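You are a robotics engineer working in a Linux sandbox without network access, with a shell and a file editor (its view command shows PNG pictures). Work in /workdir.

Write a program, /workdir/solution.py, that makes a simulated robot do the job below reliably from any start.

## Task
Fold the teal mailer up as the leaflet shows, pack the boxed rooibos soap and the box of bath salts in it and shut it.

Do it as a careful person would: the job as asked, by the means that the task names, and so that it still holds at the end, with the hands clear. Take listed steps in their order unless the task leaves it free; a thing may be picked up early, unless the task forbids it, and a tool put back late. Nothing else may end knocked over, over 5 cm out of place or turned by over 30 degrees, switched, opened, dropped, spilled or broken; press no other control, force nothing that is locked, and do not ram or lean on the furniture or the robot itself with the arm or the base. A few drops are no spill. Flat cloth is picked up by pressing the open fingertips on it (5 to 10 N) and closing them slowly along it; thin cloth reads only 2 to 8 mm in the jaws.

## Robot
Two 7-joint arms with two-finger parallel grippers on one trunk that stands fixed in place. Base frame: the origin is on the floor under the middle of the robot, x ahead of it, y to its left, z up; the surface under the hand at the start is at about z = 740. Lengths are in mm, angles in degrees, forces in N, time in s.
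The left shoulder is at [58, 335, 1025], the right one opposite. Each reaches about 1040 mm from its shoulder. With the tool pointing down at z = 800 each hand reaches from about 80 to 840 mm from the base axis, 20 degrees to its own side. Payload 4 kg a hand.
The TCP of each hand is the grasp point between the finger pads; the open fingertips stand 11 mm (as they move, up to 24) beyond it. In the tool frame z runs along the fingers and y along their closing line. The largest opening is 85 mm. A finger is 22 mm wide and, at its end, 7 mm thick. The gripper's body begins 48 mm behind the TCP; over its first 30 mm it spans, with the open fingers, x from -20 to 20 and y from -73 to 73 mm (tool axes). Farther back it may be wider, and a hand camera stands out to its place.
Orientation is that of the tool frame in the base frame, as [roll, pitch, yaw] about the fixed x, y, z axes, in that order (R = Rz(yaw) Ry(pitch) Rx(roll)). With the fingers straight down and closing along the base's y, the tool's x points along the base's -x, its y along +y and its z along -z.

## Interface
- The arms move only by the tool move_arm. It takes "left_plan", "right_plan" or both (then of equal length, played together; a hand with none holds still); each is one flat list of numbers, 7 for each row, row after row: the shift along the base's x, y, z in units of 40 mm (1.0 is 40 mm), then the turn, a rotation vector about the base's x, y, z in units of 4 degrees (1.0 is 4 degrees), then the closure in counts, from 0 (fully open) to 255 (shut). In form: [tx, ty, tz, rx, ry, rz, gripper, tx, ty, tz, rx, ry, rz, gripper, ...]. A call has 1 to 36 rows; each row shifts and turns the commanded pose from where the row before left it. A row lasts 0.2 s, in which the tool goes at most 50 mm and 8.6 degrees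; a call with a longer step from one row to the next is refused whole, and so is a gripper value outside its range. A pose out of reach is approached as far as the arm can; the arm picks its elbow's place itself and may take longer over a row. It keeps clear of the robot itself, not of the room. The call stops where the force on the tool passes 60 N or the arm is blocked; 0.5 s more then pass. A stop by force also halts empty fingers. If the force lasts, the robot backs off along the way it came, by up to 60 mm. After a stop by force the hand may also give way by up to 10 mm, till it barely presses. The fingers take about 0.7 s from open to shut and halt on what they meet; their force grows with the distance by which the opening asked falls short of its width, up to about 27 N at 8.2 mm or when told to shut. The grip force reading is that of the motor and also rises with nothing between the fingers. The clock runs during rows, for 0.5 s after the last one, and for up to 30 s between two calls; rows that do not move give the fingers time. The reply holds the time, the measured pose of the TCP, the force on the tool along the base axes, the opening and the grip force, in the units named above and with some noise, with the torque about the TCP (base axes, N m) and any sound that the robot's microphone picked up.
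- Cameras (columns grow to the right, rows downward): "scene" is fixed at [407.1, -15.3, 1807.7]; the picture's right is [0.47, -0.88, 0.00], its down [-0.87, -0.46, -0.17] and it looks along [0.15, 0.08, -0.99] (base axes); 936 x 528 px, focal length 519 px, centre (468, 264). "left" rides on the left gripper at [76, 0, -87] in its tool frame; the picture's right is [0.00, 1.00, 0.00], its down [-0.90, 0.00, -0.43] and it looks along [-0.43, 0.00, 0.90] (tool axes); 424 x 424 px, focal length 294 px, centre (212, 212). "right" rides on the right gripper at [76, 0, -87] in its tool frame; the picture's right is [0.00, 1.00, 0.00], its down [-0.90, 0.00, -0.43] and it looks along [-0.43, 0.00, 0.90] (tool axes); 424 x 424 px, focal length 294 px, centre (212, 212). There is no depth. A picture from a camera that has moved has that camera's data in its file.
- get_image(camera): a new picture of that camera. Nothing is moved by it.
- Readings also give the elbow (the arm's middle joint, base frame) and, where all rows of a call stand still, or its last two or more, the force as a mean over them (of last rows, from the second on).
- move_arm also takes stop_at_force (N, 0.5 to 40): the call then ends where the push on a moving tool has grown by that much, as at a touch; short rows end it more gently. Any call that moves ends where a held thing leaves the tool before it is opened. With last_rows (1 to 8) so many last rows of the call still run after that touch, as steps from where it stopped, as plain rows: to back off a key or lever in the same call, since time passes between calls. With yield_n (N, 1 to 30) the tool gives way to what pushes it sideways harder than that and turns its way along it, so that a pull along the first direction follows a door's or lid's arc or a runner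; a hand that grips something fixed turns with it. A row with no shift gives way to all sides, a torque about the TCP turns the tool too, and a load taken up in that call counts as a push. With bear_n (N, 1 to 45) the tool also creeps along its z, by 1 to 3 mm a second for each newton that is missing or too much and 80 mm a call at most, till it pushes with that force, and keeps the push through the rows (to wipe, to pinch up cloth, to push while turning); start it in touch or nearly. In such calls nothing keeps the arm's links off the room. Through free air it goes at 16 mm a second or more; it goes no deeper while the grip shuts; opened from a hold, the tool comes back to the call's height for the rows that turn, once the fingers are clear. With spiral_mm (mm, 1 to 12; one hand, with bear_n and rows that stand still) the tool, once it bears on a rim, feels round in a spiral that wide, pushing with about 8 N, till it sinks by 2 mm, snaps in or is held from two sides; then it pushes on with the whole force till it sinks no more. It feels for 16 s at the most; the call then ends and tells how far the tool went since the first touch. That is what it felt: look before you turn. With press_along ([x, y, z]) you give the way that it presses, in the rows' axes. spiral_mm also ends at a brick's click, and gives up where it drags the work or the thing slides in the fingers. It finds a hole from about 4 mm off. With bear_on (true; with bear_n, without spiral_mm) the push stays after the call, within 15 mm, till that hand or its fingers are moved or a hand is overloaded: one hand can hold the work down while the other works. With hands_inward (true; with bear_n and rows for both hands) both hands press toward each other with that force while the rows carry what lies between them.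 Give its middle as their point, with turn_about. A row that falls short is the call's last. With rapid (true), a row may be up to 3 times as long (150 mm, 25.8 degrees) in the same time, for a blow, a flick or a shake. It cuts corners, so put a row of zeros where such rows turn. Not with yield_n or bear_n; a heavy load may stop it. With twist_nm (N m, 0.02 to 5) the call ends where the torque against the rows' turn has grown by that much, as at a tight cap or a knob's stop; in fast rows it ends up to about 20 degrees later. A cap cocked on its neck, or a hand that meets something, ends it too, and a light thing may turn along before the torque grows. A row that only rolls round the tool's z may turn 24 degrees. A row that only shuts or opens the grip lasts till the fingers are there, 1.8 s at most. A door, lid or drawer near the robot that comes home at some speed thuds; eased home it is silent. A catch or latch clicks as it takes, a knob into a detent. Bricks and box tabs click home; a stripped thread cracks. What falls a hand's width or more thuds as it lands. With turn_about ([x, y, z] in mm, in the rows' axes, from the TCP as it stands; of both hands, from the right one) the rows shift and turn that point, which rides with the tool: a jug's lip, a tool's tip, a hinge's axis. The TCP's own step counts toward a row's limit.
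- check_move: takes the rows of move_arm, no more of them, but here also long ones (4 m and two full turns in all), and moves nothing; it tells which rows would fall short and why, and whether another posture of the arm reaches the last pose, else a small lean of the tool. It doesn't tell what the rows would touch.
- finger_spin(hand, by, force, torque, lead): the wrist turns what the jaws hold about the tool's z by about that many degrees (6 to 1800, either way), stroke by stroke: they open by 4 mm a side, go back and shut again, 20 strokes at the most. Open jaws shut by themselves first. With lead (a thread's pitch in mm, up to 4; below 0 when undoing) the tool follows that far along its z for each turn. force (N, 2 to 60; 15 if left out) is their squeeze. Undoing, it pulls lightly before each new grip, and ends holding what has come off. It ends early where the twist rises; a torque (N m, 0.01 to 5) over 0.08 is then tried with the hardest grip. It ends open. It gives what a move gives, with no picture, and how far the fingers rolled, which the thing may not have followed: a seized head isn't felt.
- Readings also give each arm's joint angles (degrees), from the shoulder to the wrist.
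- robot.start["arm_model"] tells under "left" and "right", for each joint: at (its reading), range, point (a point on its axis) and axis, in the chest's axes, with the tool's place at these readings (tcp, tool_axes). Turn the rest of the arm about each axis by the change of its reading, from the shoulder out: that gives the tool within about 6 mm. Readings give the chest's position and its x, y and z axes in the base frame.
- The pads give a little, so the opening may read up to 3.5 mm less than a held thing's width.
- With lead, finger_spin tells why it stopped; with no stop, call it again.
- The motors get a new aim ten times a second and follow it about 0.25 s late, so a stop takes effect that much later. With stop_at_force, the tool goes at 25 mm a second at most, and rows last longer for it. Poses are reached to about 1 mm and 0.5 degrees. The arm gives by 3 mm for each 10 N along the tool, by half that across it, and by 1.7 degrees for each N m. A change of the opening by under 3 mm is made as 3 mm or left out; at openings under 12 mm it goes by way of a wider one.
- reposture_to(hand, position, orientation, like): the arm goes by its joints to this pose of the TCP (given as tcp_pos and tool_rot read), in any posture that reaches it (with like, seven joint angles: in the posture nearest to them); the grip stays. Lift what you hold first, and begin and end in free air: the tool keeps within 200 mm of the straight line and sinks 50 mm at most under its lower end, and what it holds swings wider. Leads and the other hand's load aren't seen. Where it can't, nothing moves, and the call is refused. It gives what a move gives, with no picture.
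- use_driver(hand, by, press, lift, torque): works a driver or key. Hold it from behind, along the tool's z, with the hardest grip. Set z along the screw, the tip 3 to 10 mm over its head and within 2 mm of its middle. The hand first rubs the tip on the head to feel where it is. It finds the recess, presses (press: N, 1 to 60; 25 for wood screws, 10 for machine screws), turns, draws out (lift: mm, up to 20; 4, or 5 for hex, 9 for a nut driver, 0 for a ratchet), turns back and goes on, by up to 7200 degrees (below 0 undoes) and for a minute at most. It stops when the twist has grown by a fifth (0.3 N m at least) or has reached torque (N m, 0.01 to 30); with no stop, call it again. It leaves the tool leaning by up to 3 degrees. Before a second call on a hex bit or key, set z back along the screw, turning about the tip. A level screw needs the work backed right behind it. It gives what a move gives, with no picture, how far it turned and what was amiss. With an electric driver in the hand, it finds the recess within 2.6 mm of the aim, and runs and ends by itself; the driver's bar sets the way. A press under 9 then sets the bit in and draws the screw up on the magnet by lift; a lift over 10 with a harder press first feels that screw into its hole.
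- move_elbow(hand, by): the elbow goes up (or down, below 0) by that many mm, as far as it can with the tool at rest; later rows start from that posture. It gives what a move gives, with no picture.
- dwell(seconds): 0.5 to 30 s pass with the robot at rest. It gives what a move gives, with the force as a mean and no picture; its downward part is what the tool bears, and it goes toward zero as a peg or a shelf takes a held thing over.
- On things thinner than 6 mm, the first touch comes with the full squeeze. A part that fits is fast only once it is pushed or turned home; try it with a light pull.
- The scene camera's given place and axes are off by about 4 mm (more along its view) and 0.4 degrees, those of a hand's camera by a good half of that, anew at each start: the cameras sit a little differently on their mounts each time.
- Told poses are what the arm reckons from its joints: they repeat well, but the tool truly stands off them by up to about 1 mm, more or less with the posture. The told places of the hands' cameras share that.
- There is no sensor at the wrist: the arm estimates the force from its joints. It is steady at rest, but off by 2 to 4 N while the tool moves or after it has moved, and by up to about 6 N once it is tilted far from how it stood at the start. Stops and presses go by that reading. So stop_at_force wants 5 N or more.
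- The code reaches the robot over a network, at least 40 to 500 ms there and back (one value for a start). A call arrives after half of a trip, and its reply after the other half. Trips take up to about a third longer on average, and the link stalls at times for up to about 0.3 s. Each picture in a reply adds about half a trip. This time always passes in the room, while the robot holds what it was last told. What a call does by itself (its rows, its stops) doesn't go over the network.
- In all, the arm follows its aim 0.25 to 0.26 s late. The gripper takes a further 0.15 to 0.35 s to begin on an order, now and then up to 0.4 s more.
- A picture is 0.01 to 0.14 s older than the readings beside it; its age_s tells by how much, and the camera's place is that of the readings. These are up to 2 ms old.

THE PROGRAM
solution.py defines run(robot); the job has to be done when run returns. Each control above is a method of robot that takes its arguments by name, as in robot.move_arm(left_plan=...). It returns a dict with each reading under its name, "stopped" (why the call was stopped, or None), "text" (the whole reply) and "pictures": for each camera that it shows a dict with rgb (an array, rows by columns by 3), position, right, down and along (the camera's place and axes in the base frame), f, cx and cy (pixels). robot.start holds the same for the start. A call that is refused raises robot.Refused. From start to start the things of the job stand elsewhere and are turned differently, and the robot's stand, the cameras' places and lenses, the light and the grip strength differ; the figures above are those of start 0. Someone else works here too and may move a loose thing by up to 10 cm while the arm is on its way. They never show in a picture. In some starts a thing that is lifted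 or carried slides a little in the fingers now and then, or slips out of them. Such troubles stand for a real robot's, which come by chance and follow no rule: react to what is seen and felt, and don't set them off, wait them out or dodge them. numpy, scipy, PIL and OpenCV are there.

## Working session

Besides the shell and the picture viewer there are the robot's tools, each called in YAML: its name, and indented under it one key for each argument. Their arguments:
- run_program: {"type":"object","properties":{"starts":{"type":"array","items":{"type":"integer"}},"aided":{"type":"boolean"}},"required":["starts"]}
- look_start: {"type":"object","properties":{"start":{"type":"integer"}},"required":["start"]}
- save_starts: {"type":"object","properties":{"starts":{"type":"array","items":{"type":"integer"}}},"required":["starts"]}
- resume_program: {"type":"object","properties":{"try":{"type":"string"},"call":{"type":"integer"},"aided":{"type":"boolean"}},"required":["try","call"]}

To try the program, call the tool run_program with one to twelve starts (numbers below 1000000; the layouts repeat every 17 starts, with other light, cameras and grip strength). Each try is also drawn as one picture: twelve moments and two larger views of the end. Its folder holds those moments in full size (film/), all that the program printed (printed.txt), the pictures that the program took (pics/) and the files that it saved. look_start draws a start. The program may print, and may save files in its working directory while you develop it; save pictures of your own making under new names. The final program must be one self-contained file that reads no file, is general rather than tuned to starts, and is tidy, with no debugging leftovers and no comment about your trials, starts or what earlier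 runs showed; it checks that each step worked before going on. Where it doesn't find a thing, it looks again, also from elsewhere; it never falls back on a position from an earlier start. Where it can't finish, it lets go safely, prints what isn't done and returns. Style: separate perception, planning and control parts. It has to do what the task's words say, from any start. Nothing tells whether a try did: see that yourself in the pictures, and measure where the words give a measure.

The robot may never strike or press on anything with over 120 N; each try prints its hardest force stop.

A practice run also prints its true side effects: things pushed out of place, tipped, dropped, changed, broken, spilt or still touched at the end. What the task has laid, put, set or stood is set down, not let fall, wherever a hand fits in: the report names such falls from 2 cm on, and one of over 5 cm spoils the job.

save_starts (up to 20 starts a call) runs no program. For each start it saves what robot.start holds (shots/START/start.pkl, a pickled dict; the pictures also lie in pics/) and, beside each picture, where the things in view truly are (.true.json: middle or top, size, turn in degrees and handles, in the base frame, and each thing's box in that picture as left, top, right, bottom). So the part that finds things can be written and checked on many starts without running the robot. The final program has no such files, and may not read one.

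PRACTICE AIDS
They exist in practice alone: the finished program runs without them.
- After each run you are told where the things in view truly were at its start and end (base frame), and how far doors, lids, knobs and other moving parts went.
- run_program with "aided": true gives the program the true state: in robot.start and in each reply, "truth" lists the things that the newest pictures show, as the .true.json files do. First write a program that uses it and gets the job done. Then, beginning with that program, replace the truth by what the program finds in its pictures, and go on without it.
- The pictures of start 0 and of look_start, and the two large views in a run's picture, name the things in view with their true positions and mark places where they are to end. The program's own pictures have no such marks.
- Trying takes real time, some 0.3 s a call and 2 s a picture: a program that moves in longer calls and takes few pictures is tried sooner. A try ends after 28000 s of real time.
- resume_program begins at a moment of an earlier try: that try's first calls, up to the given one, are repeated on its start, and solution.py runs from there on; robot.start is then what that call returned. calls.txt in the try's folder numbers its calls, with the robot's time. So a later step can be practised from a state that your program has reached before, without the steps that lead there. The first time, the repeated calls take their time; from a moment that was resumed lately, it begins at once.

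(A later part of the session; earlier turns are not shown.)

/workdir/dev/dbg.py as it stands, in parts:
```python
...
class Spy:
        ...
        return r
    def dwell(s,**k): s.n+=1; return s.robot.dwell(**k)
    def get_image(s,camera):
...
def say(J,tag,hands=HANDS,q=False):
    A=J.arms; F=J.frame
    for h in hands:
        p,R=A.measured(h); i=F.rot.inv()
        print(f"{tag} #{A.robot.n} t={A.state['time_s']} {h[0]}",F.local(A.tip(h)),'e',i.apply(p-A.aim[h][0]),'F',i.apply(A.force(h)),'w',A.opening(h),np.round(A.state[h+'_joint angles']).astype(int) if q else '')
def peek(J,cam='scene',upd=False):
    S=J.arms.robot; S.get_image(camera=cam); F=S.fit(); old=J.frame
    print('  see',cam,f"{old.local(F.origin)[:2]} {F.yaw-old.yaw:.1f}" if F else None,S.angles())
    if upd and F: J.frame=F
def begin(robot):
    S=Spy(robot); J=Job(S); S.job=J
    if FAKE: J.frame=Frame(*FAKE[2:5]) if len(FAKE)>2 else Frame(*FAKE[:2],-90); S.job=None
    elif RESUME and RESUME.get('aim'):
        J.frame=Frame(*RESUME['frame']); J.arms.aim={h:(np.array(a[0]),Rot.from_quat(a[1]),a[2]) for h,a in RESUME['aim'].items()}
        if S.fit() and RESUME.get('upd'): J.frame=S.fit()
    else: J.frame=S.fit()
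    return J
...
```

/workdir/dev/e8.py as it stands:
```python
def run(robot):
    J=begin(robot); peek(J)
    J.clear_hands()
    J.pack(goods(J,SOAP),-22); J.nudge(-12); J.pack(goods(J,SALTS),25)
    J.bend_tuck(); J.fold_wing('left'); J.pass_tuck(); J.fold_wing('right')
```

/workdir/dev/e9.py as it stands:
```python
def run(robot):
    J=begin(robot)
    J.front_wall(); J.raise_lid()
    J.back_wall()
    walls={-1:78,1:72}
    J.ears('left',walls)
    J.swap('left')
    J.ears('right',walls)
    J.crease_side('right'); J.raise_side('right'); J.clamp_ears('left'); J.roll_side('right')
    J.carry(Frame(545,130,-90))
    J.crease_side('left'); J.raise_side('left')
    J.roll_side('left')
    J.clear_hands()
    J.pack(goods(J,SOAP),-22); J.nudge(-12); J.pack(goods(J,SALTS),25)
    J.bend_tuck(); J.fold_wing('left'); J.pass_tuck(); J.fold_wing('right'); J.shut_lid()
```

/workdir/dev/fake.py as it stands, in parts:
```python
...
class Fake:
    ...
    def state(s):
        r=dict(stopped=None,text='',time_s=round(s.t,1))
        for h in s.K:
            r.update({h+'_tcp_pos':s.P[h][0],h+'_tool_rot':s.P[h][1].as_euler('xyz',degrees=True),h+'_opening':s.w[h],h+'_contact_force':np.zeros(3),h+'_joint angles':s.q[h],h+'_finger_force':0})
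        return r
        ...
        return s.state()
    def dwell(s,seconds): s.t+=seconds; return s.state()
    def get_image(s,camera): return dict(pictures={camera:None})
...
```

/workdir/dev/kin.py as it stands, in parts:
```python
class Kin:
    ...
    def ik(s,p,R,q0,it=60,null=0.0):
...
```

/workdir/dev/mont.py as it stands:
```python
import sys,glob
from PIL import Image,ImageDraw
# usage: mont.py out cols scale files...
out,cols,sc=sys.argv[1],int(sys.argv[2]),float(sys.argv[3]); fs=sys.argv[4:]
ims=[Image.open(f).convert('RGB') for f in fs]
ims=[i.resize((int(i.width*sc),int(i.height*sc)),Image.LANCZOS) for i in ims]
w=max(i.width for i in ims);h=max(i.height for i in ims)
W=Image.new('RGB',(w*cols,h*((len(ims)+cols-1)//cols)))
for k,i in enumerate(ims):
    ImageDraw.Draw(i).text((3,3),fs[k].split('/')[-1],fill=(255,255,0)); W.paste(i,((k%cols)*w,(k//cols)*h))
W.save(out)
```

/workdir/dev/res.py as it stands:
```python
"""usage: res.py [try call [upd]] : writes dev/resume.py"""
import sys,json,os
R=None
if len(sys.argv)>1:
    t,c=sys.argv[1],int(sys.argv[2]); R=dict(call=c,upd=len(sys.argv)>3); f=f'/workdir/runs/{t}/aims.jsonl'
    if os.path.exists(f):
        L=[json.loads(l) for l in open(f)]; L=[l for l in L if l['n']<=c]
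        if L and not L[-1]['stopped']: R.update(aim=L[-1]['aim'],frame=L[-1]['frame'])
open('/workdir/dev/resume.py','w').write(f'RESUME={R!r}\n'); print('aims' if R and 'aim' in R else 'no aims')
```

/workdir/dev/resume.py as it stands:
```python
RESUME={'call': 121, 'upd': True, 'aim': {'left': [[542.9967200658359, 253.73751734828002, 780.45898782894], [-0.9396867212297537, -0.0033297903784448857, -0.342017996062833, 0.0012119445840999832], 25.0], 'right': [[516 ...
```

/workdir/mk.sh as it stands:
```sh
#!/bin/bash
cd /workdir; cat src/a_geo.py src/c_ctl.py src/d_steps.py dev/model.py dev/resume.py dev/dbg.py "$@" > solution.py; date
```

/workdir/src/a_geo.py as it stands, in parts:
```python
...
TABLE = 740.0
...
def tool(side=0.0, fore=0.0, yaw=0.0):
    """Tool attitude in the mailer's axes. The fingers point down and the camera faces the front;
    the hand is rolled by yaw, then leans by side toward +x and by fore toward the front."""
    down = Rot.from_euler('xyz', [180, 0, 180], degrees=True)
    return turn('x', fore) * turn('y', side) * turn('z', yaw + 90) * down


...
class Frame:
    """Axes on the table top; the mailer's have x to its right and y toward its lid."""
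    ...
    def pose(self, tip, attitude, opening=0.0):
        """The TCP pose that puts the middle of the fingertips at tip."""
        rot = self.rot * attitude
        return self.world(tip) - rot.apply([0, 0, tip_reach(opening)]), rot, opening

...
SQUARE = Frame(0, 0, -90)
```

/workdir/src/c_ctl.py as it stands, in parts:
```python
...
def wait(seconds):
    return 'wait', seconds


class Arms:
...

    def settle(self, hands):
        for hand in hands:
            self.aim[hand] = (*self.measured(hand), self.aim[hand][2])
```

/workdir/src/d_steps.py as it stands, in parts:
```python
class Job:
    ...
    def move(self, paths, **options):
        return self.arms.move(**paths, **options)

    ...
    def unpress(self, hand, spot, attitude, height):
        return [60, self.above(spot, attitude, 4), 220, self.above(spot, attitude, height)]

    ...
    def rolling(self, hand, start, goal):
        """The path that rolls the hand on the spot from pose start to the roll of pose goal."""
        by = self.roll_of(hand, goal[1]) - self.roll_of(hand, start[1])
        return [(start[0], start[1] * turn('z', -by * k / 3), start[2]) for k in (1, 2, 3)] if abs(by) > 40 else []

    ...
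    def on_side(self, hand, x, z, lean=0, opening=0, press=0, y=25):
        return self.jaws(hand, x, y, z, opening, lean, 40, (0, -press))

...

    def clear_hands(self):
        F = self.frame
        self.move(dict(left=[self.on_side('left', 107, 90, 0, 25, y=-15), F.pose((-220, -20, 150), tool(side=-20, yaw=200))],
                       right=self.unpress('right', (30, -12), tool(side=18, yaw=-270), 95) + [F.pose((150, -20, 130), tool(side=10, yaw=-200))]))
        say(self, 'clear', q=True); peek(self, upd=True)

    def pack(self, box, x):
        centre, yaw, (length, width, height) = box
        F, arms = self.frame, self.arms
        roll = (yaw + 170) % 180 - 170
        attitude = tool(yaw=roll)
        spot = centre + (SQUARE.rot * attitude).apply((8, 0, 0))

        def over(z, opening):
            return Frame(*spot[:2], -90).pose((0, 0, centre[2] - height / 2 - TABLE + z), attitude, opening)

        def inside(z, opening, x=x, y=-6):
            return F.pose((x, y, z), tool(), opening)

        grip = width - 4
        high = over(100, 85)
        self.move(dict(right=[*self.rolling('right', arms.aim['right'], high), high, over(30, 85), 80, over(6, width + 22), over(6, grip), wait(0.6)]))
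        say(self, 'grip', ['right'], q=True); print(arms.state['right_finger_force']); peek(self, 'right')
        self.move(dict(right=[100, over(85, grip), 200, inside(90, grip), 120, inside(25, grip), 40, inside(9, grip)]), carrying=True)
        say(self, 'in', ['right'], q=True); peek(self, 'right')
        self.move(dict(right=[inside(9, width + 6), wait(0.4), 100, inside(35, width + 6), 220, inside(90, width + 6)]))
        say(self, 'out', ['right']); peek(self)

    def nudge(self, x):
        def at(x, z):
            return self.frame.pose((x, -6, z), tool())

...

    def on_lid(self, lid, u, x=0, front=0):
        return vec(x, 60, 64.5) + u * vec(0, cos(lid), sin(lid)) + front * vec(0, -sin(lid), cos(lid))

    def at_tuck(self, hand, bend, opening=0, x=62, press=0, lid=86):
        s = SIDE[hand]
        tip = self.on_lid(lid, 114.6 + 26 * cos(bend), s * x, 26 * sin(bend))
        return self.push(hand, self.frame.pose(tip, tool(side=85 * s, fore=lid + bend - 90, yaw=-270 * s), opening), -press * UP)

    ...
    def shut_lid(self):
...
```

resume_program:
  try: "033_start0"
  call: 121
  aided: true

```text
start 0: the program ran to its end; ended at 307 s after 37 calls; force stops 0; side effects: none; picture: runs/034_start0/film.png
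truly, at the start (base frame, mm): teal mailer middle [577.0, 259.0, 741.0], turned -113.0 degrees; boxed rooibos soap middle [573.0, -173.0, 757.0], turned -58.0 degrees; teal mailer inside top [581.0, 257.0, 743.0], turned -113.0 degrees; box of bath salts middle [652.0, -125.0, 757.0], turned -58.0 degrees; teal mailer front wall middle [494.0, 295.0, 741.0], turned to 0.0 degrees (shut 90.0, open 0.0); toiletries board middle [612.0, -149.0, 744.0], turned -58.0 degrees; teal mailer left front ear middle [544.0, 405.0, 741.0], turned to -0.0 degrees (shut 90.0, open 0.0); teal mailer right front ear middle [447.0, 183.0, 741.0], turned to -0.0 degrees (shut 90.0, open 0.0); teal mailer left outer wall middle [629.0, 378.0, 741.0], turned to -0.0 degrees (shut 90.0, open 0.0); teal mailer right outer wall middle [525.0, 139.0, 741.0], turned to -0.0 degrees (shut 90.0, open 0.0); teal mailer back wall middle [660.0, 222.0, 741.0], turned to -0.0 degrees (shut 90.0, open 0.0); teal mailer left wall top middle [643.0, 410.0, 741.0], turned to 0.0 degrees (shut 90.0, open 0.0); teal mailer right wall top middle [512.0, 107.0, 741.0], turned to 0.0 degrees (shut 90.0, open 0.0); teal mailer left back ear middle [707.0, 334.0, 741.0], turned to 0.0 degrees (shut 90.0, open 0.0); teal mailer right back ear middle [611.0, 112.0, 741.0], turned to 0.0 degrees (shut 90.0, open 0.0); teal mailer left inner wall middle [657.0, 441.0, 741.0], turned to 0.0 degrees (shut 90.0, open 0.0)
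truly, at the end (base frame, mm): teal mailer middle [515.0, 173.0, 741.0], turned -72.0 degrees; boxed rooibos soap middle [510.0, 197.0, 752.0], turned 15.0 degrees; teal mailer inside top [518.0, 174.0, 743.0], turned -72.0 degrees; box of bath salts middle [521.0, 135.0, 752.0], turned 13.0 degrees; teal mailer tuck flap middle [554.0, 185.0, 946.0], turned to 0.5 degrees (shut 90.0, open 0.0); teal mailer lid middle [564.0, 188.0, 862.0], turned to 6.9 degrees (shut 90.0, open 0.0); teal mailer left lid wing middle [530.0, 293.0, 862.0], turned to 1.5 degrees (shut 90.0, open 0.0); teal mailer right lid wing middle [597.0, 83.0, 862.0], turned to 1.2 degrees (shut 90.0, open 0.0); teal mailer right wall top middle [544.0, 82.0, 805.0], turned to 89.0 degrees (shut 90.0, open 0.0); teal mailer left wall top middle [486.0, 263.0, 805.0], turned to 84.6 degrees (shut 90.0, open 0.0); teal mailer right outer wall middle [545.0, 79.0, 773.0], turned to 89.6 degrees (shut 90.0, open 0.0); teal mailer back wall middle [571.0, 191.0, 773.0], turned to 90.2 degrees (shut 90.0, open 0.0); toiletries board middle [612.0, -149.0, 744.0], turned -58.0 degrees; teal mailer left inner wall middle [487.0, 260.0, 774.0], turned to 94.7 degrees (shut 90.0, open 0.0); teal mailer left outer wall middle [485.0, 267.0, 773.0], turned to 89.6 degrees (shut 90.0, open 0.0); teal mailer front wall middle [458.0, 155.0, 773.0], turned to 89.4 degrees (shut 90.0, open 0.0)
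truly, parts that move: teal mailer front wall turns from 90 (shut) to 0 (open) degrees: 0 at the start, 0 to 89.4 on the way, 89.4 at the end; teal mailer left front ear turns from 90 (shut) to 0 (open) degrees: -0 at the start, -0 to -0 on the way, -0 at the end; teal mailer right front ear turns from 90 (shut) to 0 (open) degrees: -0 at the start, -0 to -0 on the way, -0 at the end; teal mailer left outer wall turns from 90 (shut) to 0 (open) degrees: -0 at the start, -0 to 90.5 on the way, 89.6 at the end; teal mailer right outer wall turns from 90 (shut) to 0 (open) degrees: -0 at the start, -0 to 89.6 on the way, 89.6 at the end; teal mailer back wall turns from 90 (shut) to 0 (open) degrees: -0 at the start, -0 to 90.2 on the way, 90.2 at the end; teal mailer left wall top turns from 90 (shut) to 0 (open) degrees: 0 at the start, 0 to 85.8 on the way, 84.6 at the end; teal mailer right wall top turns from 90 (shut) to 0 (open) degrees: 0 at the start, 0 to 89.4 on the way, 89 at the end
 64 -23  51  22  67 125]
  see right [-16.4   5.6] 5.1 bw=89 fw=89 liw=95 low=90 lwt=85 lid=-6 riw=90 row=90 rwt=89
out #136 t=260.6 r [25.2 -4.9 90.1] e [0.2 1.2 0. ] F [ 0.1 -0.6 -1. ] w 52.4 
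  see scene [-13.   5.] 4.7 bw=89 fw=89 liw=95 low=90 lwt=85 lid=-5 riw=90 row=90 rwt=89
tuck #138 t=270.6 l [-186.7  105.5  132.9] e [ 0.8  1.1 -0.6] F [-0.2 -5.9  2.3] w 20.0 [ -47  101  -96   42 -157  -95   91]
tuck #138 t=270.6 r [ 62.8  70.4 204.4] e [ 0.8  0.7 -0.4] F [-6.3 -2.7  0.7] w 0.0 [  9  62  -1  82 -94  80 -40]
  see scene [-14.2   5.2] 5.3 bw=89 fw=89 liw=95 low=90 lwt=85 riw=90 row=90 rwt=89
bent #140 t=274.1 r [ 62.6  42.4 174.9] e [ 0.2  0.5 -0.5] F [-5.8 -2.3  1.7] w 0.0 [  11   64    1   94 -105   85   71]
  see scene [-14.2   5.2] 5.3 bw=89 fw=89 liw=95 low=90 lwt=85 riw=90 row=90 rwt=89
rest #142 t=276.3 r [ 63.1  50.4 194.8] e [0.7 1.3 0.4] F [-5.4 -2.9  0.9] w 0.0 
  see scene [-14.2   5.2] 5.3 bw=89 fw=89 liw=95 low=90 lwt=85 riw=90 row=90 rwt=89
wing90 #144 t=279.3 l [-87.7  58.1 136.5] e [ 1.1  1.  -0.3] F [-1.3 -3.5  3.5] w 60.1 [ -53  104  -95   72 -155  -73   83]
  see scene [-7.  -8.8] 17.5 bw=90 fw=89 liw=95 llw=2 low=90 lwt=85 lid=11 riw=90 row=90 rwt=89
wing #146 t=282.0 l [-51.4  59.7 136.1] e [ 0.7  1.2 -0.6] F [-0.8 -5.   1.6] w 15.6 [ -51  104  -94   74 -154  -69   82]
  see scene [-6.8 -9.2] 17.8 bw=90 fw=89 liw=95 low=90 lwt=85 lid=8 riw=90 row=90 rwt=89
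off #148 t=287.4 l [-175.    60.8  136.2] e [ 2.2  0.4 -0.5] F [ 1.1 -4.9  1.6] w 53.7 
  see scene [ -7.4 -12.2] 19.6 bw=90 fw=89 liw=95 low=90 lwt=85 lid=7 riw=90 row=90 rwt=89
passed #151 t=295.5 l [-60.7  49.6 195.3] e [1.2 0.4 0.3] F [ 0.5 -4.7  2.1] w 0.0 [ -54  112 -108   82 -146  -67  120]
passed #151 t=295.5 r [180.9  49.4 196. ] e [ 0.9  0.  -0.8] F [-5.1 -2.2  0.9] w 24.9 [ -1  60   3  94 -91  89  20]
  see scene [ -7.3 -12.1] 19.6 bw=90 liw=95 low=90 lwt=85 lid=7 riw=90 row=90 rwt=89
wing90 #153 t=299.6 r [ 89.4  57.7 136.9] e [ 0.6  0.7 -0.1] F [-4.9 -1.6  1.2] w 60.1 [ 10  65   3  84 -93  80 -35]
  see scene [ -7.4 -12.2] 19.6 bw=90 fw=89 liw=95 low=90 lwt=85 lid=7 riw=90 row=90 rwt=89
wing #155 t=302.3 r [ 52.8  59.3 136.5] e [ 0.7  0.8 -0.3] F [-3.6 -1.9  0.3] w 14.1 [ 12  65   2  83 -94  77 -37]
  see scene [-13.8 -19.2] 17.8 bw=90 fw=89 liw=95 low=90 lwt=85 lid=6 riw=90 rlw=7 row=90 rwt=89
off #157 t=307.0 r [177.9  60.6 136.5] e [ 0.7  0.1 -0.2] F [-5.4 -3.   1.4] w 53.7 
  see scene [-13.7 -19. ] 17.8 bw=90 liw=95 low=90 lwt=85 lid=7 riw=90 row=90 rwt=89
```

```bash
cd /workdir && head -24 runs/034_start0/printed.txt | cut -c1-170; ls runs/034_start0/pics | grep png | tr '\n' ' '; P=runs/034_start0/pics; python3 dev/mont.py tmp/m.png 4 0.9 $(ls $P/*right.png); python3 - <<'EOF'
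from PIL import Image
import glob
fs=sorted(glob.glob('/workdir/runs/034_start0/pics/*scene.png'))[1:10]
W=Image.new('RGB',(1500,1200))
for k,f in enumerate(fs):
    im=Image.open(f)
    W.paste(im.crop((330,140,580,340)).resize((500,400),Image.LANCZOS),((k%3)*500,(k//3)*400))
W.save('/workdir/tmp/a.png')
EOF
```

```text
  see scene [0. 0.] 0.0 bw=89 fw=89 liw=94 low=90 lwt=85 lid=-6 row=90 rwt=89
clear #123 t=233.5 l [-219.1  -18.2  149.9] e [ 0.8  1.8 -0.2] F [ 0.3 -0.3  0. ] w 0.0 [ -56   51  -67   91 -152  -66  148]
clear #123 t=233.5 r [149.6 -19.8 128.5] e [-0.3  0.2 -1.5] F [-0.1 -1.   0.3] w 0.0 [ 60  47  53  83 -49  70 -18]
  see scene [ 0.8 -0. ] 0.0 bw=89 fw=89 liw=94 low=90 lwt=85 lid=-6 row=90 rwt=89
grip #125 t=239.5 r [325.4  35.5  14.6] e [ 0.1  0.7 -0. ] F [ 0.9 -0.9 -1.9] w 51.9 [ -3  55 -38  86  40  53  75]
18.1
  see right [0. 0.] 0.0 bw=89 fw=89 liw=94 low=90 lwt=85 lid=-6 row=90 rwt=89
in #127 t=244.1 r [-22.   -6.3   9. ] e [-0.  -0.2 -0.7] F [ 0.7 -1.1 -0.8] w 51.9 [ 36  76 -48  37  47  79 117]
  see right [-6.8  1. ] 2.4 bw=89 fw=89 liw=94 low=90 lwt=85 lid=-6 riw=90 row=90 rwt=89
out #129 t=246.5 r [-21.5  -5.7  90.1] e [0.5 0.4 0. ] F [ 0.4  0.6 -0.7] w 58.3 
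  see scene [-6.8  1. ] 2.4 bw=89 fw=89 liw=94 low=90 lwt=85 lid=-6 riw=90 row=90 rwt=89
grip #132 t=254.3 r [276.9 114.3  14.8] e [-0.3  0.4 -0.1] F [ 0.8 -0.3 -0.3] w 45.5 [ 14  59 -12  63  12  59  95]
10.2
  see right [-17.7  13.4] 9.0 bw=89 liw=94 low=90 lwt=85 lid=-7 row=90 rwt=89
in #134 t=258.3 r [23.2 -4.2 19.9] e [-1.6  1.7 10.4] F [ 1.4 -1.3 13.5] w 45.5 [ 36  64 -23  51  22  67 125]
  see right [-16.4   5.6] 5.1 bw=89 fw=89 liw=95 low=90 lwt=85 lid=-6 riw=90 row=90 rwt=89
out #136 t=260.6 r [25.2 -4.9 90.1] e [0.2 1.2 0. ] F [ 0.1 -0.6 -1. ] w 52.4 
  see scene [-13.   5.] 4.7 bw=89 fw=89 liw=95 low=90 lwt=85 lid=-5 riw=90 row=90 rwt=89
tuck #138 t=270.6 l [-186.7  105.5  132.9] e [ 0.8  1.1 -0.6] F [-0.2 -5.9  2.3] w 20.0 [ -47  101  -96   42 -157  -95   91]
tuck #138 t=270.6 r [ 62.8  70.4 204.4] e [ 0.8  0.7 -0.4] F [-6.3 -2.7  0.7] w 0.0 [  9  62  -1  82 -94  80 -40]
  see scene [-14.2   5.2] 5.3 bw=89 fw=89 liw=95 low=90 lwt=85 riw=90 row=90 rwt=89
bent #140 t=274.1 r [ 62.6  42.4 174.9] e [ 0.2  0.5 -0.5] F [-5.8 -2.3  1.7] w 0.0 [  11   64    1   94 -105   85   71]
  see scene [-14.2   5.2] 5.3 bw=89 fw=89 liw=95 low=90 lwt=85 riw=90 row=90 rwt=89
rest #142 t=276.3 r [ 63.1  50.4 194.8] e [0.7 1.3 0.4] F [-5.4 -2.9  0.9] w 0.0 
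160_scene.png 161_scene.png 163_scene.png 165_right.png 167_right.png 170_scene.png 173_right.png 175_right.png 178_scene.png 180_scene.png 182_scene.png 184_scene.png 186_scene.png 188_scene.png 190_scene.png 193_scene.png 195_scene.png 197_scene.png 199_scene.png 
```

View /workdir/tmp/m.png

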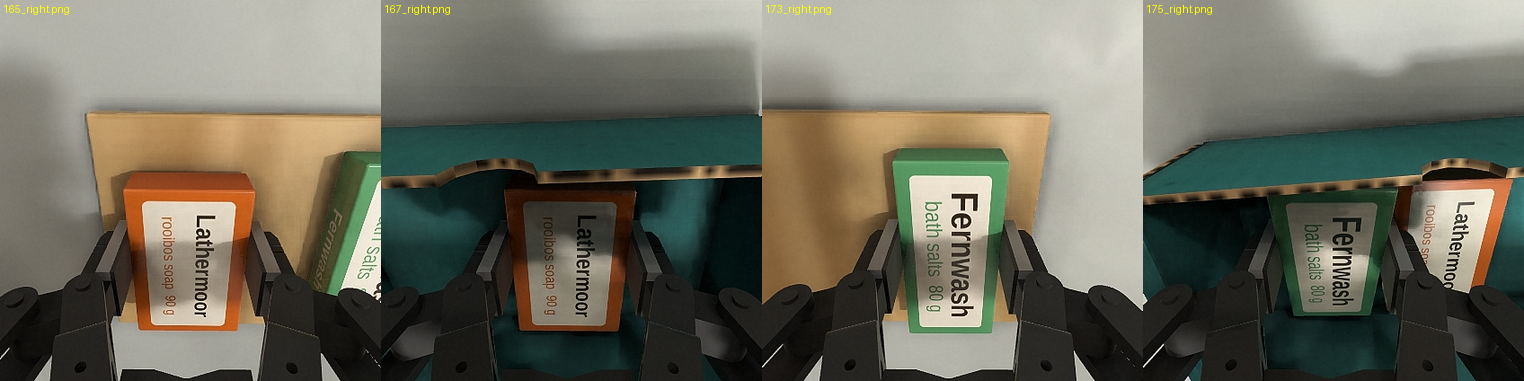

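View /workdir/tmp/a.png

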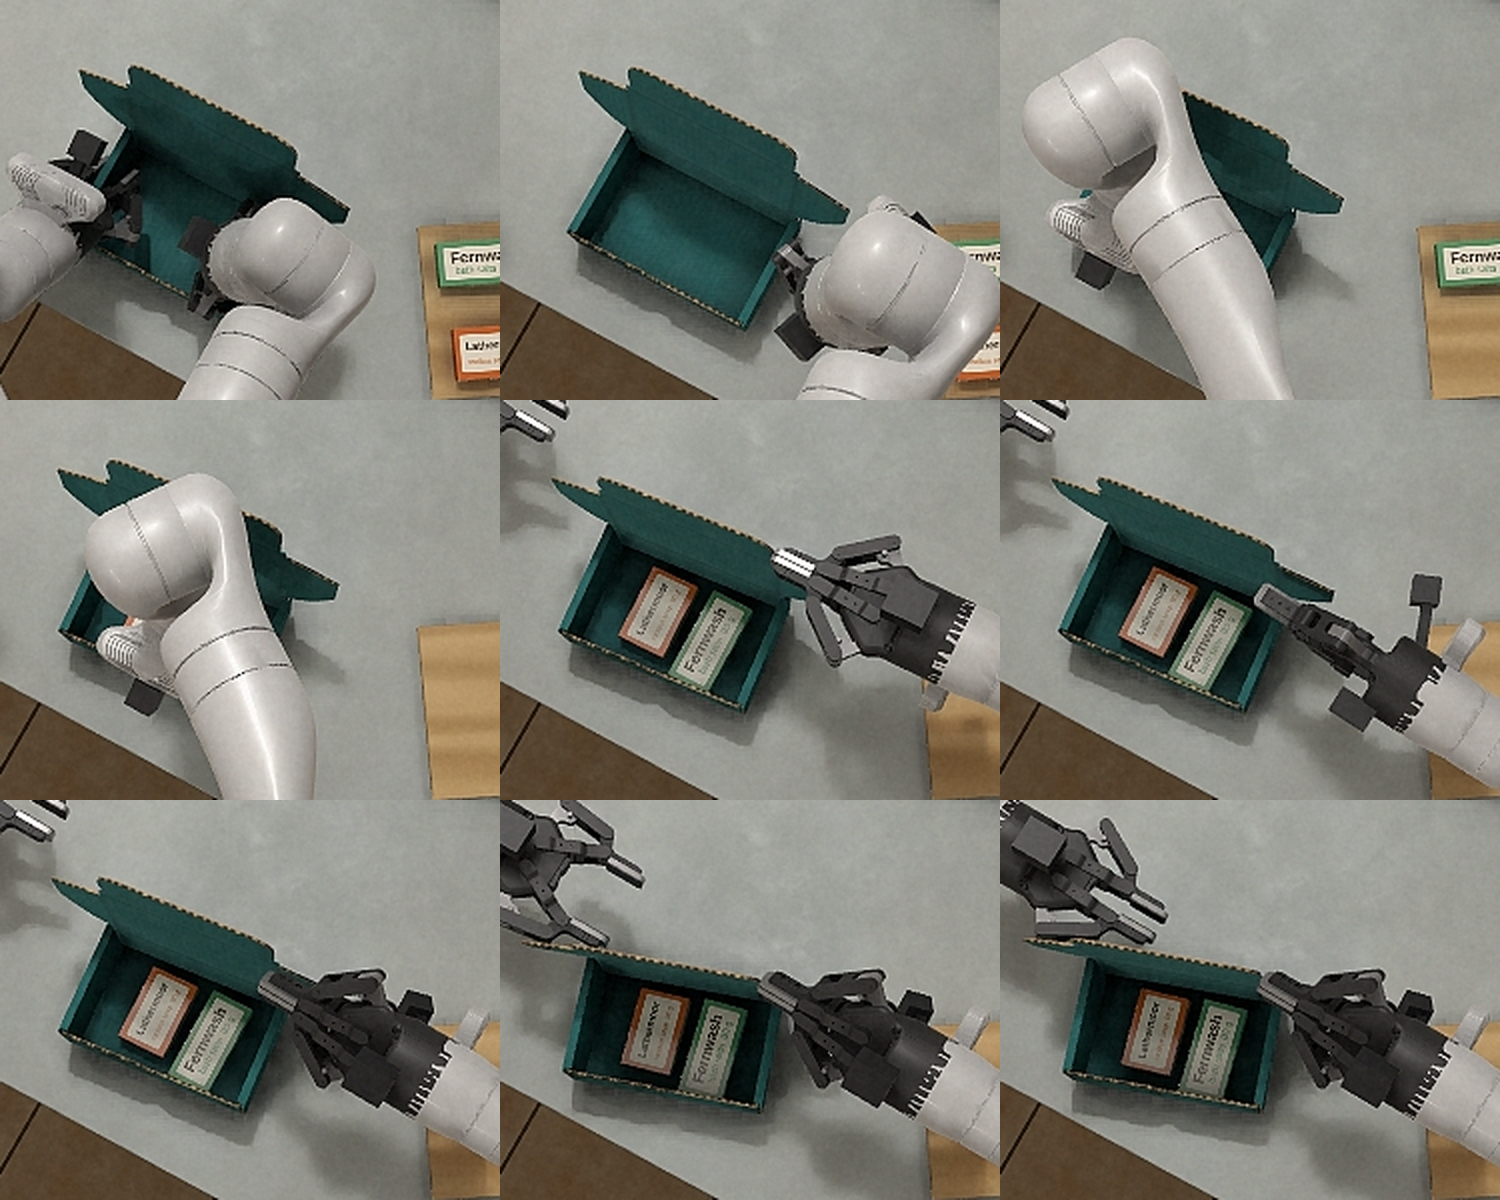

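```bash
cd /workdir && python3 - <<'EOF'
s=open('src/d_steps.py').read()
a=s.index("    def clear_hands(self):"); b=s.index("    def on_lid(self")
s=s[:a]+'''    def clear_hands(self):
        F = self.frame
        self.move(dict(left=[self.on_side('left', 107, 90, 0, 25, y=-15), F.pose((-280, -20, 220), tool(side=-25, fore=20, yaw=180))],
                       right=self.unpress('right', (30, -12), tool(side=18, yaw=-270), 95) + [F.pose((200, -20, 130), tool(side=10, yaw=-200))]))
        self.arms.reposture('left', F.pose((-300, 20, 200), tool(side=-50, yaw=270)), (-45, 65, -55, 70, -20, 80, -70))
        say(self, 'clear', q=True); peek(self, upd=True)

    def pack(self, box, x):
        centre, yaw, (length, width, height) = box
        F, arms = self.frame, self.arms
        roll = (yaw + 170) % 180 - 170
        attitude = tool(yaw=roll)
        spot = centre + (SQUARE.rot * attitude).apply((6, 0, 0))

        def over(z, opening):
            return Frame(*spot[:2], -90).pose((0, 0, centre[2] - height / 2 - TABLE + z), attitude, opening)

        def inside(z, opening, x=x, y=-4):
            return F.pose((x, y, z), tool(side=-4 * np.sign(x)), opening)

        grip = width - 4
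        high = over(100, 85)
        self.move(dict(right=[*self.rolling('right', arms.aim['right'], high), high, over(30, 85), 80, over(6, width + 22), over(6, grip), wait(0.6)]))
        say(self, 'grip', ['right'], q=True); print(arms.state['right_finger_force'])
        self.move(dict(right=[100, over(85, grip), 200, F.pose((190, -25, 90), tool(), grip), inside(90, grip, y=-15), inside(82, grip),
                              120, inside(25, grip), 40, inside(11, grip)]), carrying=True)
        say(self, 'in', ['right'], q=True); peek(self, 'right')
        self.move(dict(right=[inside(11, width + 4), wait(0.4), 100, inside(30, width + 4), 220, inside(90, width + 4), F.pose((200, -25, 110), tool(), 85)]))
        say(self, 'out', ['right']); peek(self, upd=True)

'''+s[b:]
s=s.replace("opening=0, x=62, press=0","opening=0, x=47, press=0").replace("press=3","press=8")
open('src/d_steps.py','w').write(s)
s=open('src/c_ctl.py').read()
s=s.replace('''    def settle(self''','''    def reposture(self, hand, pose, like):
        self.state = self.robot.reposture_to(hand=hand, position=[float(x) for x in pose[0]], like=list(like),
                                             orientation=[float(a) for a in pose[1].as_euler('xyz', degrees=True)])
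        self.aim[hand] = (*pose[:2], self.aim[hand][2])

    def settle(self''')
open('src/c_ctl.py','w').write(s)
s=open('dev/dbg.py').read()
s=s.replace("    def dwell(s,**k)","    def reposture_to(s,**k):\n        s.n+=1; r=s.robot.reposture_to(**k); return r\n    def dwell(s,**k)")
open('dev/dbg.py','w').write(s)
s=open('dev/fake.py').read()
s=s.replace("    def dwell(s,seconds)","""    def reposture_to(s,hand,position,orientation,like):
        s.P[hand]=(np.array(position),Rot.from_euler('xyz',orientation,degrees=True)); s.q[hand],e,_=s.K[hand].ik(*s.P[hand],like); print('  reposture',hand,np.round(s.q[hand]),round(e)); return s.state()
    def dwell(s,seconds)""")
open('dev/fake.py','w').write(s)
EOF
sed -i 's/J.pack(goods(J,SOAP),-22); J.nudge(-12); J.pack(goods(J,SALTS),25)/J.pack(goods(J,SOAP),-30); J.pack(goods(J,SALTS),32)/' dev/e8.py dev/e9.py
./mk.sh dev/e9.py; V="shut_lid" python3 dev/fake.py 0 495 250;  ./mk.sh dev/e8.py
```

```text
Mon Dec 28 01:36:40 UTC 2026
  !! front_wall:246 left short 0 margin J4=12 [-17  39 -36 133  60  25 110]
  !! front_wall:249 left short 0 margin J4=12 [-19  41 -39 130  58  29 112]
  !! roll_side:405 left short 0 margin J4=12 [ -6  49 -35 131 -43 -49  35]
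  !! clear_hands:442 left short 0 margin J4=8 [-59  28 -40 100 -17  52  38]
  reposture left [-54.  60. -46.  61.  -8.  88. -70.] 0
0
0
  !! shut_lid:527 left short 0 margin J6=40 [-49  75 -45  76 -37  77  -7]
  !! shut_lid:527 right short 0 margin J6=47 [ -4  77 -47  57  -8  55 -15]
  !! shut_lid:531 left short 0 margin J6=21 [  9  53 -41  47  30  91  52]
  !! shut_lid:533 left short 0 margin J6=27 [  4  49 -44  69  31  77  44]
  !! shut_lid:535 left short 0 margin J4=37 [ 10  35 -37 108  58  40   6]
  !! shut_lid:537 left short 0 margin J4=21 [ 14  42 -43 124 103  51 -43]
  !! shut_lid:539 left short 0 margin J4=22 [  6  44 -44 108  60  43   4]
  !! shut_lid:541 left short 0 margin J4=37 [  1  35 -50 102  45  53  19]
  !! shut_lid:541 right short 0 margin J2=47 [-15  72 -48  55  -8  69 -12]
time 271.2
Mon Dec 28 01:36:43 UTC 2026
```

resume_program:
  try: "033_start0"
  call: 121
  aided: true

```text
start 0: the program ran to its end; ended at 318 s after 35 calls; force stops 0; side effects: gift mailer flap is still touched; picture: runs/035_start0/film.png
truly, at the start (base frame, mm): teal mailer middle [577.0, 259.0, 741.0], turned -113.0 degrees; boxed rooibos soap middle [573.0, -173.0, 757.0], turned -58.0 degrees; teal mailer inside top [581.0, 257.0, 743.0], turned -113.0 degrees; box of bath salts middle [652.0, -125.0, 757.0], turned -58.0 degrees; teal mailer front wall middle [494.0, 295.0, 741.0], turned to 0.0 degrees (shut 90.0, open 0.0); toiletries board middle [612.0, -149.0, 744.0], turned -58.0 degrees; teal mailer left front ear middle [544.0, 405.0, 741.0], turned to -0.0 degrees (shut 90.0, open 0.0); teal mailer right front ear middle [447.0, 183.0, 741.0], turned to -0.0 degrees (shut 90.0, open 0.0); teal mailer left outer wall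 middle [629.0, 378.0, 741.0], turned to -0.0 degrees (shut 90.0, open 0.0); teal mailer right outer wall middle [525.0, 139.0, 741.0], turned to -0.0 degrees (shut 90.0, open 0.0); teal mailer back wall middle [660.0, 222.0, 741.0], turned to -0.0 degrees (shut 90.0, open 0.0); teal mailer left wall top middle [643.0, 410.0, 741.0], turned to 0.0 degrees (shut 90.0, open 0.0); teal mailer right wall top middle [512.0, 107.0, 741.0], turned to 0.0 degrees (shut 90.0, open 0.0); teal mailer left back ear middle [707.0, 334.0, 741.0], turned to 0.0 degrees (shut 90.0, open 0.0); teal mailer right back ear middle [611.0, 112.0, 741.0], turned to 0.0 degrees (shut 90.0, open 0.0); teal mailer left inner wall middle [657.0, 441.0, 741.0], turned to 0.0 degrees (shut 90.0, open 0.0)
truly, at the end (base frame, mm): teal mailer middle [534.0, 159.0, 741.0], turned -90.0 degrees; boxed rooibos soap middle [537.0, 195.0, 752.0], turned 0.0 degrees; teal mailer inside top [538.0, 159.0, 743.0], turned -90.0 degrees; box of bath salts middle [537.0, 127.0, 752.0], turned 0.0 degrees; teal mailer tuck flap middle [583.0, 158.0, 938.0], turned to 51.7 degrees (shut 90.0, open 0.0); teal mailer left lid wing middle [576.0, 245.0, 864.0], turned to 90.4 degrees (shut 90.0, open 0.0); teal mailer lid middle [598.0, 158.0, 862.0], turned to -5.0 degrees (shut 90.0, open 0.0); teal mailer right lid wing middle [574.0, 72.0, 864.0], turned to 90.6 degrees (shut 90.0, open 0.0); teal mailer right wall top middle [533.0, 64.0, 805.0], turned to 89.2 degrees (shut 90.0, open 0.0); teal mailer left wall top middle [535.0, 254.0, 805.0], turned to 84.7 degrees (shut 90.0, open 0.0); teal mailer right outer wall middle [533.0, 60.0, 773.0], turned to 89.6 degrees (shut 90.0, open 0.0); teal mailer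 left inner wall middle [535.0, 250.0, 774.0], turned to 94.6 degrees (shut 90.0, open 0.0); teal mailer left outer wall middle [535.0, 257.0, 773.0], turned to 89.6 degrees (shut 90.0, open 0.0); toiletries board middle [612.0, -149.0, 744.0], turned -58.0 degrees; teal mailer back wall middle [593.0, 158.0, 773.0], turned to 89.9 degrees (shut 90.0, open 0.0); teal mailer front wall middle [475.0, 159.0, 773.0], turned to 89.4 degrees (shut 90.0, open 0.0)
truly, parts that move: teal mailer front wall turns from 90 (shut) to 0 (open) degrees: 0 at the start, 0 to 89.4 on the way, 89.4 at the end; teal mailer left front ear turns from 90 (shut) to 0 (open) degrees: -0 at the start, -0 to -0 on the way, -0 at the end; teal mailer right front ear turns from 90 (shut) to 0 (open) degrees: -0 at the start, -0 to -0 on the way, -0 at the end; teal mailer left outer wall turns from 90 (shut) to 0 (open) degrees: -0 at the start, -0 to 89.6 on the way, 89.6 at the end; teal mailer right outer wall turns from 90 (shut) to 0 (open) degrees: -0 at the start, -0 to 89.6 on the way, 89.6 at the end; teal mailer back wall turns from 90 (shut) to 0 (open) degrees: -0 at the start, -0 to 89.9 on the way, 89.9 at the end; teal mailer left wall top turns from 90 (shut) to 0 (open) degrees: 0 at the start, 0 to 84.8 on the way, 84.7 at the end; teal mailer right wall top turns from 90 (shut) to 0 (open) degrees: 0 at the start, 0 to 89.4 on the way, 89.2 at the end
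0 lwt=85 lid=-6 riw=90 row=90 rwt=89
out #134 t=270.2 r [199.  -25.1 109.5] e [-1.  -0.1 -0.6] F [ 1.2 -1.3  0. ] w 85.1 
  see scene [-0.6  0. ] 0.0 bw=89 fw=89 low=90 lwt=85 lid=-6 riw=90 row=90 rwt=89
tuck #136 t=280.9 l [-187.8  104.2  133. ] e [-0.3 -0.2 -0.5] F [-0.8 -3.6  2.7] w 20.0 [-44  87 -48  42 -22  96 -68]
tuck #136 t=280.9 r [ 47.2  70.2 204.8] e [0.4 0.4 0.1] F [-6.3 -2.4  0.1] w 3.3 [ 12  61   1  82 -96  80 -41]
  see scene [1.8 1. ] 0.0 bw=89 fw=89 liw=94 low=90 lwt=85 lid=-4 riw=90 row=90 rwt=89
bent #138 t=284.3 r [ 47.1  42.8 177.9] e [-0.7  1.2  6.5] F [-4.1 -2.1  8.1] w 3.3 [  15   65    4   93 -108   87   70]
  see scene [1.4 1.2] -0.3 bw=89 fw=89 liw=94 low=90 lwt=85 lid=-3 riw=90 row=90 rwt=89 tf=96
rest #140 t=286.4 r [ 47.2  49.9 196. ] e [-0.5  1.   5.5] F [-5.5 -2.2  6.3] w 3.3 
  see scene [1.4 1.2] -0.3 bw=89 fw=89 liw=94 low=90 lwt=85 lid=-3 riw=90 row=90 rwt=89 tf=51
wing90 #142 t=289.5 l [-89.3  57.3 136.5] e [-0.5  0.2 -0.4] F [-2.8 -4.4  2.2] w 60.1 [-47  80 -50  72 -24  74 -62]
  see scene [ 1.8 -0.2] 0.9 bw=90 fw=89 liw=94 llw=89 low=90 lwt=85 lid=-3 riw=90 row=90 rwt=89 tf=51
wing #144 t=292.1 l [-52.8  59.  136.4] e [-0.7  0.4 -0.4] F [-1.8 -5.7  0.1] w 15.2 [-45  80 -50  75 -26  70 -61]
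  see scene [2.4 1. ] 0.1 bw=90 fw=89 liw=94 llw=159 low=90 lwt=85 lid=-4 riw=90 row=90 rwt=89 tf=51
off #146 t=297.6 l [-175.7   60.5  137.1] e [1.5 0.1 0.4] F [-0.3 -5.   0.8] w 53.7 
  see scene [2.2 1. ] 0.1 bw=90 fw=89 liw=94 llw=90 low=90 lwt=85 lid=-4 riw=90 row=90 rwt=89 tf=51
passed #149 t=305.8 l [-46.4  49.5 196.8] e [0.9 0.2 5. ] F [ 0.9 -4.3  7.4] w 2.9 [-53  84 -66  83 -18  61 -19]
passed #149 t=305.8 r [179.9  49.7 197.6] e [-0.1  0.4  0.8] F [-5.6 -2.8  0.9] w 24.9 [  2  59   7  94 -93  92  20]
  see scene [1.4 0.8] -0.3 bw=90 fw=89 liw=94 llw=90 low=90 lwt=85 lid=-4 riw=90 row=90 rwt=89 tf=51
wing90 #151 t=309.9 r [ 90.   57.2 136.7] e [ 1.1  0.1 -0.2] F [-1.3 -2.  -0.5] w 60.5 [ 11  65   6  85 -94  82 -35]
  see scene [ 0.4 -1. ] -1.2 bw=90 fw=89 liw=95 llw=90 low=90 lwt=85 lid=-4 riw=90 rlw=91 row=90 rwt=89 tf=51
wing #153 t=312.7 r [ 52.8  59.  137.1] e [0.7 0.4 0.2] F [-2.5 -3.4  1.9] w 16.1 [ 14  65   6  83 -97  80 -36]
  see scene [0.2 0.2] -0.3 bw=90 fw=89 liw=95 llw=90 low=90 lwt=85 lid=-5 riw=90 rlw=159 row=90 rwt=89 tf=52
off #155 t=318.1 r [176.9  61.1 137.4] e [-0.3  0.7  0.6] F [-4.8 -3.1  0.3] w 53.7 
  see scene [1.1 0. ] -0.6 bw=90 liw=95 llw=90 low=90 lwt=85 lid=-5 riw=90 rlw=91 row=90 rwt=89 tf=52
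```

```bash
cd /workdir && head -16 runs/035_start0/printed.txt | cut -c1-170
```

```text
  see scene [0. 0.] 0.0 bw=89 fw=89 liw=94 low=90 lwt=85 lid=-6 row=90 rwt=89
clear #124 t=240.8 l [-300.1   20.2  199.6] e [-0.1  0.2 -0.5] F [ 0.5 -3.9  1.4] w 0.0 [-55  60 -42  59 -10  92 -66]
clear #124 t=240.8 r [199.1 -19.6 128.6] e [-0.9  0.5 -1.4] F [ 0.3  0.5 -0.2] w 0.0 [ 58  44  54  88 -49  69 -12]
  see scene [ 0.6 -0. ] 0.0 bw=89 fw=89 liw=94 low=90 lwt=85 lid=-6 row=90 rwt=89
grip #126 t=247.2 r [326.8  35.8  14.7] e [-0.3  0.1  0.1] F [-0.4  0.5 -0.3] w 51.9 [ -3  55 -37  86  38  53  76]
15.8
in #127 t=252.4 r [-31.   -3.6  11.9] e [-1.   0.4  0.2] F [0.4 0.6 0. ] w 51.9 [ 34  74 -48  41  46  74 116]
  see right [0. 0.] 0.0 bw=89 fw=89 liw=94 low=90 lwt=85 lid=-6 row=90 rwt=89
out #129 t=256.4 r [199.3 -24.5 109.6] e [-0.7  0.5 -0.5] F [-0.1 -0.7 -0.3] w 85.1 
  see scene [0. 0.] 0.0 bw=89 fw=89 liw=94 low=90 lwt=85 lid=-6 row=90 rwt=89
grip #131 t=261.6 r [278.9 115.5  15. ] e [-0.3  0.7  0.1] F [0.7 0.3 0.3] w 45.5 [ 14  59 -12  62  12  60  95]
10.2
in #132 t=266.5 r [32.2 -3.3 11.3] e [ 0.2  0.7 -0.2] F [ 0.4  1.3 -0.3] w 45.5 [ 38  67 -23  46  25  73 124]
  see right [-0.6  0. ] 0.0 bw=89 fw=89 liw=94 low=90 lwt=85 lid=-6 riw=90 row=90 rwt=89
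out #134 t=270.2 r [199.  -25.1 109.5] e [-1.  -0.1 -0.6] F [ 1.2 -1.3  0. ] w 85.1 
  see scene [-0.6  0. ] 0.0 bw=89 fw=89 low=90 lwt=85 lid=-6 riw=90 row=90 rwt=89
```

```bash
cd /workdir && cat > dev/e8.py <<'EOF'
def run(robot):
    J=begin(robot)
    J.shut_lid()
    J.move(dict(left=[wait(5)])); peek(J)
EOF
python3 dev/res.py 035_start0 156; ./mk.sh dev/e8.py
```

```text
aims
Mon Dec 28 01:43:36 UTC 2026
```

resume_program:
  try: "035_start0"
  call: 156
  aided: true

```text
start 0: the program ran to its end; ended at 349 s after 16 calls; force stops 0; side effects: gift mailer flap is still touched; picture: runs/036_start0/film.png
truly, at the start (base frame, mm): teal mailer middle [577.0, 259.0, 741.0], turned -113.0 degrees; boxed rooibos soap middle [573.0, -173.0, 757.0], turned -58.0 degrees; teal mailer inside top [581.0, 257.0, 743.0], turned -113.0 degrees; box of bath salts middle [652.0, -125.0, 757.0], turned -58.0 degrees; teal mailer front wall middle [494.0, 295.0, 741.0], turned to 0.0 degrees (shut 90.0, open 0.0); toiletries board middle [612.0, -149.0, 744.0], turned -58.0 degrees; teal mailer left front ear middle [544.0, 405.0, 741.0], turned to -0.0 degrees (shut 90.0, open 0.0); teal mailer right front ear middle [447.0, 183.0, 741.0], turned to -0.0 degrees (shut 90.0, open 0.0); teal mailer left outer wall middle [629.0, 378.0, 741.0], turned to -0.0 degrees (shut 90.0, open 0.0); teal mailer right outer wall middle [525.0, 139.0, 741.0], turned to -0.0 degrees (shut 90.0, open 0.0); teal mailer back wall middle [660.0, 222.0, 741.0], turned to -0.0 degrees (shut 90.0, open 0.0); teal mailer left wall top middle [643.0, 410.0, 741.0], turned to 0.0 degrees (shut 90.0, open 0.0); teal mailer right wall top middle [512.0, 107.0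, 741.0], turned to 0.0 degrees (shut 90.0, open 0.0); teal mailer left back ear middle [707.0, 334.0, 741.0], turned to 0.0 degrees (shut 90.0, open 0.0); teal mailer right back ear middle [611.0, 112.0, 741.0], turned to 0.0 degrees (shut 90.0, open 0.0); teal mailer left inner wall middle [657.0, 441.0, 741.0], turned to 0.0 degrees (shut 90.0, open 0.0)
truly, at the end (base frame, mm): teal mailer middle [507.0, 154.0, 741.0], turned -97.0 degrees; teal mailer tuck flap middle [451.0, 160.0, 880.0], turned to 42.3 degrees (shut 90.0, open 0.0); teal mailer lid middle [521.0, 152.0, 842.0], turned to 47.5 degrees (shut 90.0, open 0.0); teal mailer right lid wing middle [495.0, 68.0, 825.0], turned to 90.5 degrees (shut 90.0, open 0.0); teal mailer right wall top middle [496.0, 59.0, 805.0], turned to 89.2 degrees (shut 90.0, open 0.0); teal mailer right outer wall middle [495.0, 56.0, 773.0], turned to 89.6 degrees (shut 90.0, open 0.0); teal mailer left lid wing middle [515.0, 240.0, 825.0], turned to 90.3 degrees (shut 90.0, open 0.0); toiletries board middle [612.0, -149.0, 744.0], turned -58.0 degrees; teal mailer back wall middle [565.0, 147.0, 773.0], turned to 91.2 degrees (shut 90.0, open 0.0); teal mailer left wall top middle [518.0, 248.0, 805.0], turned to 84.7 degrees (shut 90.0, open 0.0); teal mailer left inner wall middle [517.0, 245.0, 774.0], turned to 94.6 degrees (shut 90.0, open 0.0); teal mailer left outer wall middle [518.0, 252.0, 773.0], turned to 89.6 degrees (shut 90.0, open 0.0); mailer leaflet middle [994.0, 128.0, 873.0], turned -77.0 degrees
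truly, parts that move: teal mailer front wall turns from 90 (shut) to 0 (open) degrees: 0 at the start, 0 to 90.7 on the way, 90.6 at the end; teal mailer left front ear turns from 90 (shut) to 0 (open) degrees: -0 at the start, -0 to -0 on the way, -0 at the end; teal mailer right front ear turns from 90 (shut) to 0 (open) degrees: -0 at the start, -0 to -0 on the way, -0 at the end; teal mailer left outer wall turns from 90 (shut) to 0 (open) degrees: -0 at the start, -0 to 89.6 on the way, 89.6 at the end; teal mailer right outer wall turns from 90 (shut) to 0 (open) degrees: -0 at the start, -0 to 89.6 on the way, 89.6 at the end; teal mailer back wall turns from 90 (shut) to 0 (open) degrees: -0 at the start, -0 to 91.2 on the way, 91.2 at the end; teal mailer left wall top turns from 90 (shut) to 0 (open) degrees: 0 at the start, 0 to 84.8 on the way, 84.7 at the end; teal mailer right wall top turns from 90 (shut) to 0 (open) degrees: 0 at the start, 0 to 89.4 on the way, 89.2 at the end
above #158 t=329.3 l [ 41.8  70.8 209.7] e [ 1.8 -0.4  0.2] F [-1.2 -0.4  1.4] w 48.0 [ -3  61 -78  54  57 100  40]
above #158 t=329.3 r [55.4 74.7 45.8] e [0.3 0.6 0.8] F [-2.5 -1.9 -0.8] w 0.0 [ 22  68  13  60 -70  73  11]
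  see scene [ 1.2 -0. ] -0.6 bw=90 fw=89 liw=95 llw=90 low=90 lwt=85 lid=-5 rlw=91 row=90 rwt=89 tf=48
corner #160 t=332.0 l [ 40.8  15.6 154.3] e [ 0.8 -0.1  0.4] F [0.1 0.2 0.7] w 38.7 
corner #160 t=332.0 r [55.5 74.7 45.6] e [0.4 0.6 0.6] F [-2.5 -1.9 -0.8] w 0.0 
  see scene [ 1.2 -0. ] -0.6 bw=91 fw=89 liw=95 llw=90 low=90 lwt=85 lid=36 rlw=90 row=90 rwt=89 tf=48
146 #162 t=335.0 l [ 40.6 -27.  106.6] e [ 0.7 -0.4  0.3] F [-0.6  0.8  1.1] w 35.6 
146 #162 t=335.0 r [55.5 74.7 45.7] e [0.4 0.6 0.7] F [-3.4 -2.8 -0.2] w 0.0 
  see scene [ 0.8 -1.2] -0.9 bw=91 fw=89 liw=95 llw=90 low=90 lwt=85 lid=71 rlw=90 row=90 rwt=89 tf=48
162 #164 t=337.1 l [ 40.4 -35.3  82.4] e [ 0.4 -0.6  1.5] F [-3.  -3.6  5. ] w 36.1 
162 #164 t=337.1 r [55.5 74.6 45.7] e [0.4 0.5 0.7] F [-3.4 -2.3 -0.3] w 0.0 
  see scene [ 0.8 -1.2] -0.9 bw=91 fw=90 liw=95 llw=90 low=90 lwt=85 lid=86 rlw=90 row=90 rwt=89 tf=42
home #166 t=340.5 l [ 40.4 -66.8  61. ] e [1.2 0.5 7. ] F [-0.9 -2.  15.4] w 74.8 
home #166 t=340.5 r [55.5 74.5 45.8] e [0.4 0.4 0.8] F [-3.9 -2.3  0.4] w 0.0 
  see scene [  6.  -27.4] -6.8 bw=91 fw=91 liw=95 llw=90 low=90 lwt=85 lid=87 rlw=90 row=90 rwt=89 tf=36
  TXT ['stopped in row 4 (left hand): the held thing left the tool; the commanded pose is now the measured one']
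off #169 t=343.1 l [ 40.5 -66.5 148.6] e [ 0.5 -0.3 -0.1] F [-1.1 -0.5 -0.6] w 70.0 
off #169 t=343.1 r [185.   96.3 109.7] e [-0.1 -0.8 -0.3] F [-2.7 -1.7 -0.9] w 0.0 
  see scene [  6.  -27.4] -6.8 bw=91 fw=91 liw=95 llw=90 low=90 lwt=85 lid=48 rlw=90 row=90 rwt=89 tf=42
  see scene [  6.  -27.4] -6.8 bw=91 fw=91 liw=95 llw=90 low=90 lwt=85 lid=48 rlw=90 row=90 rwt=89 tf=42
```

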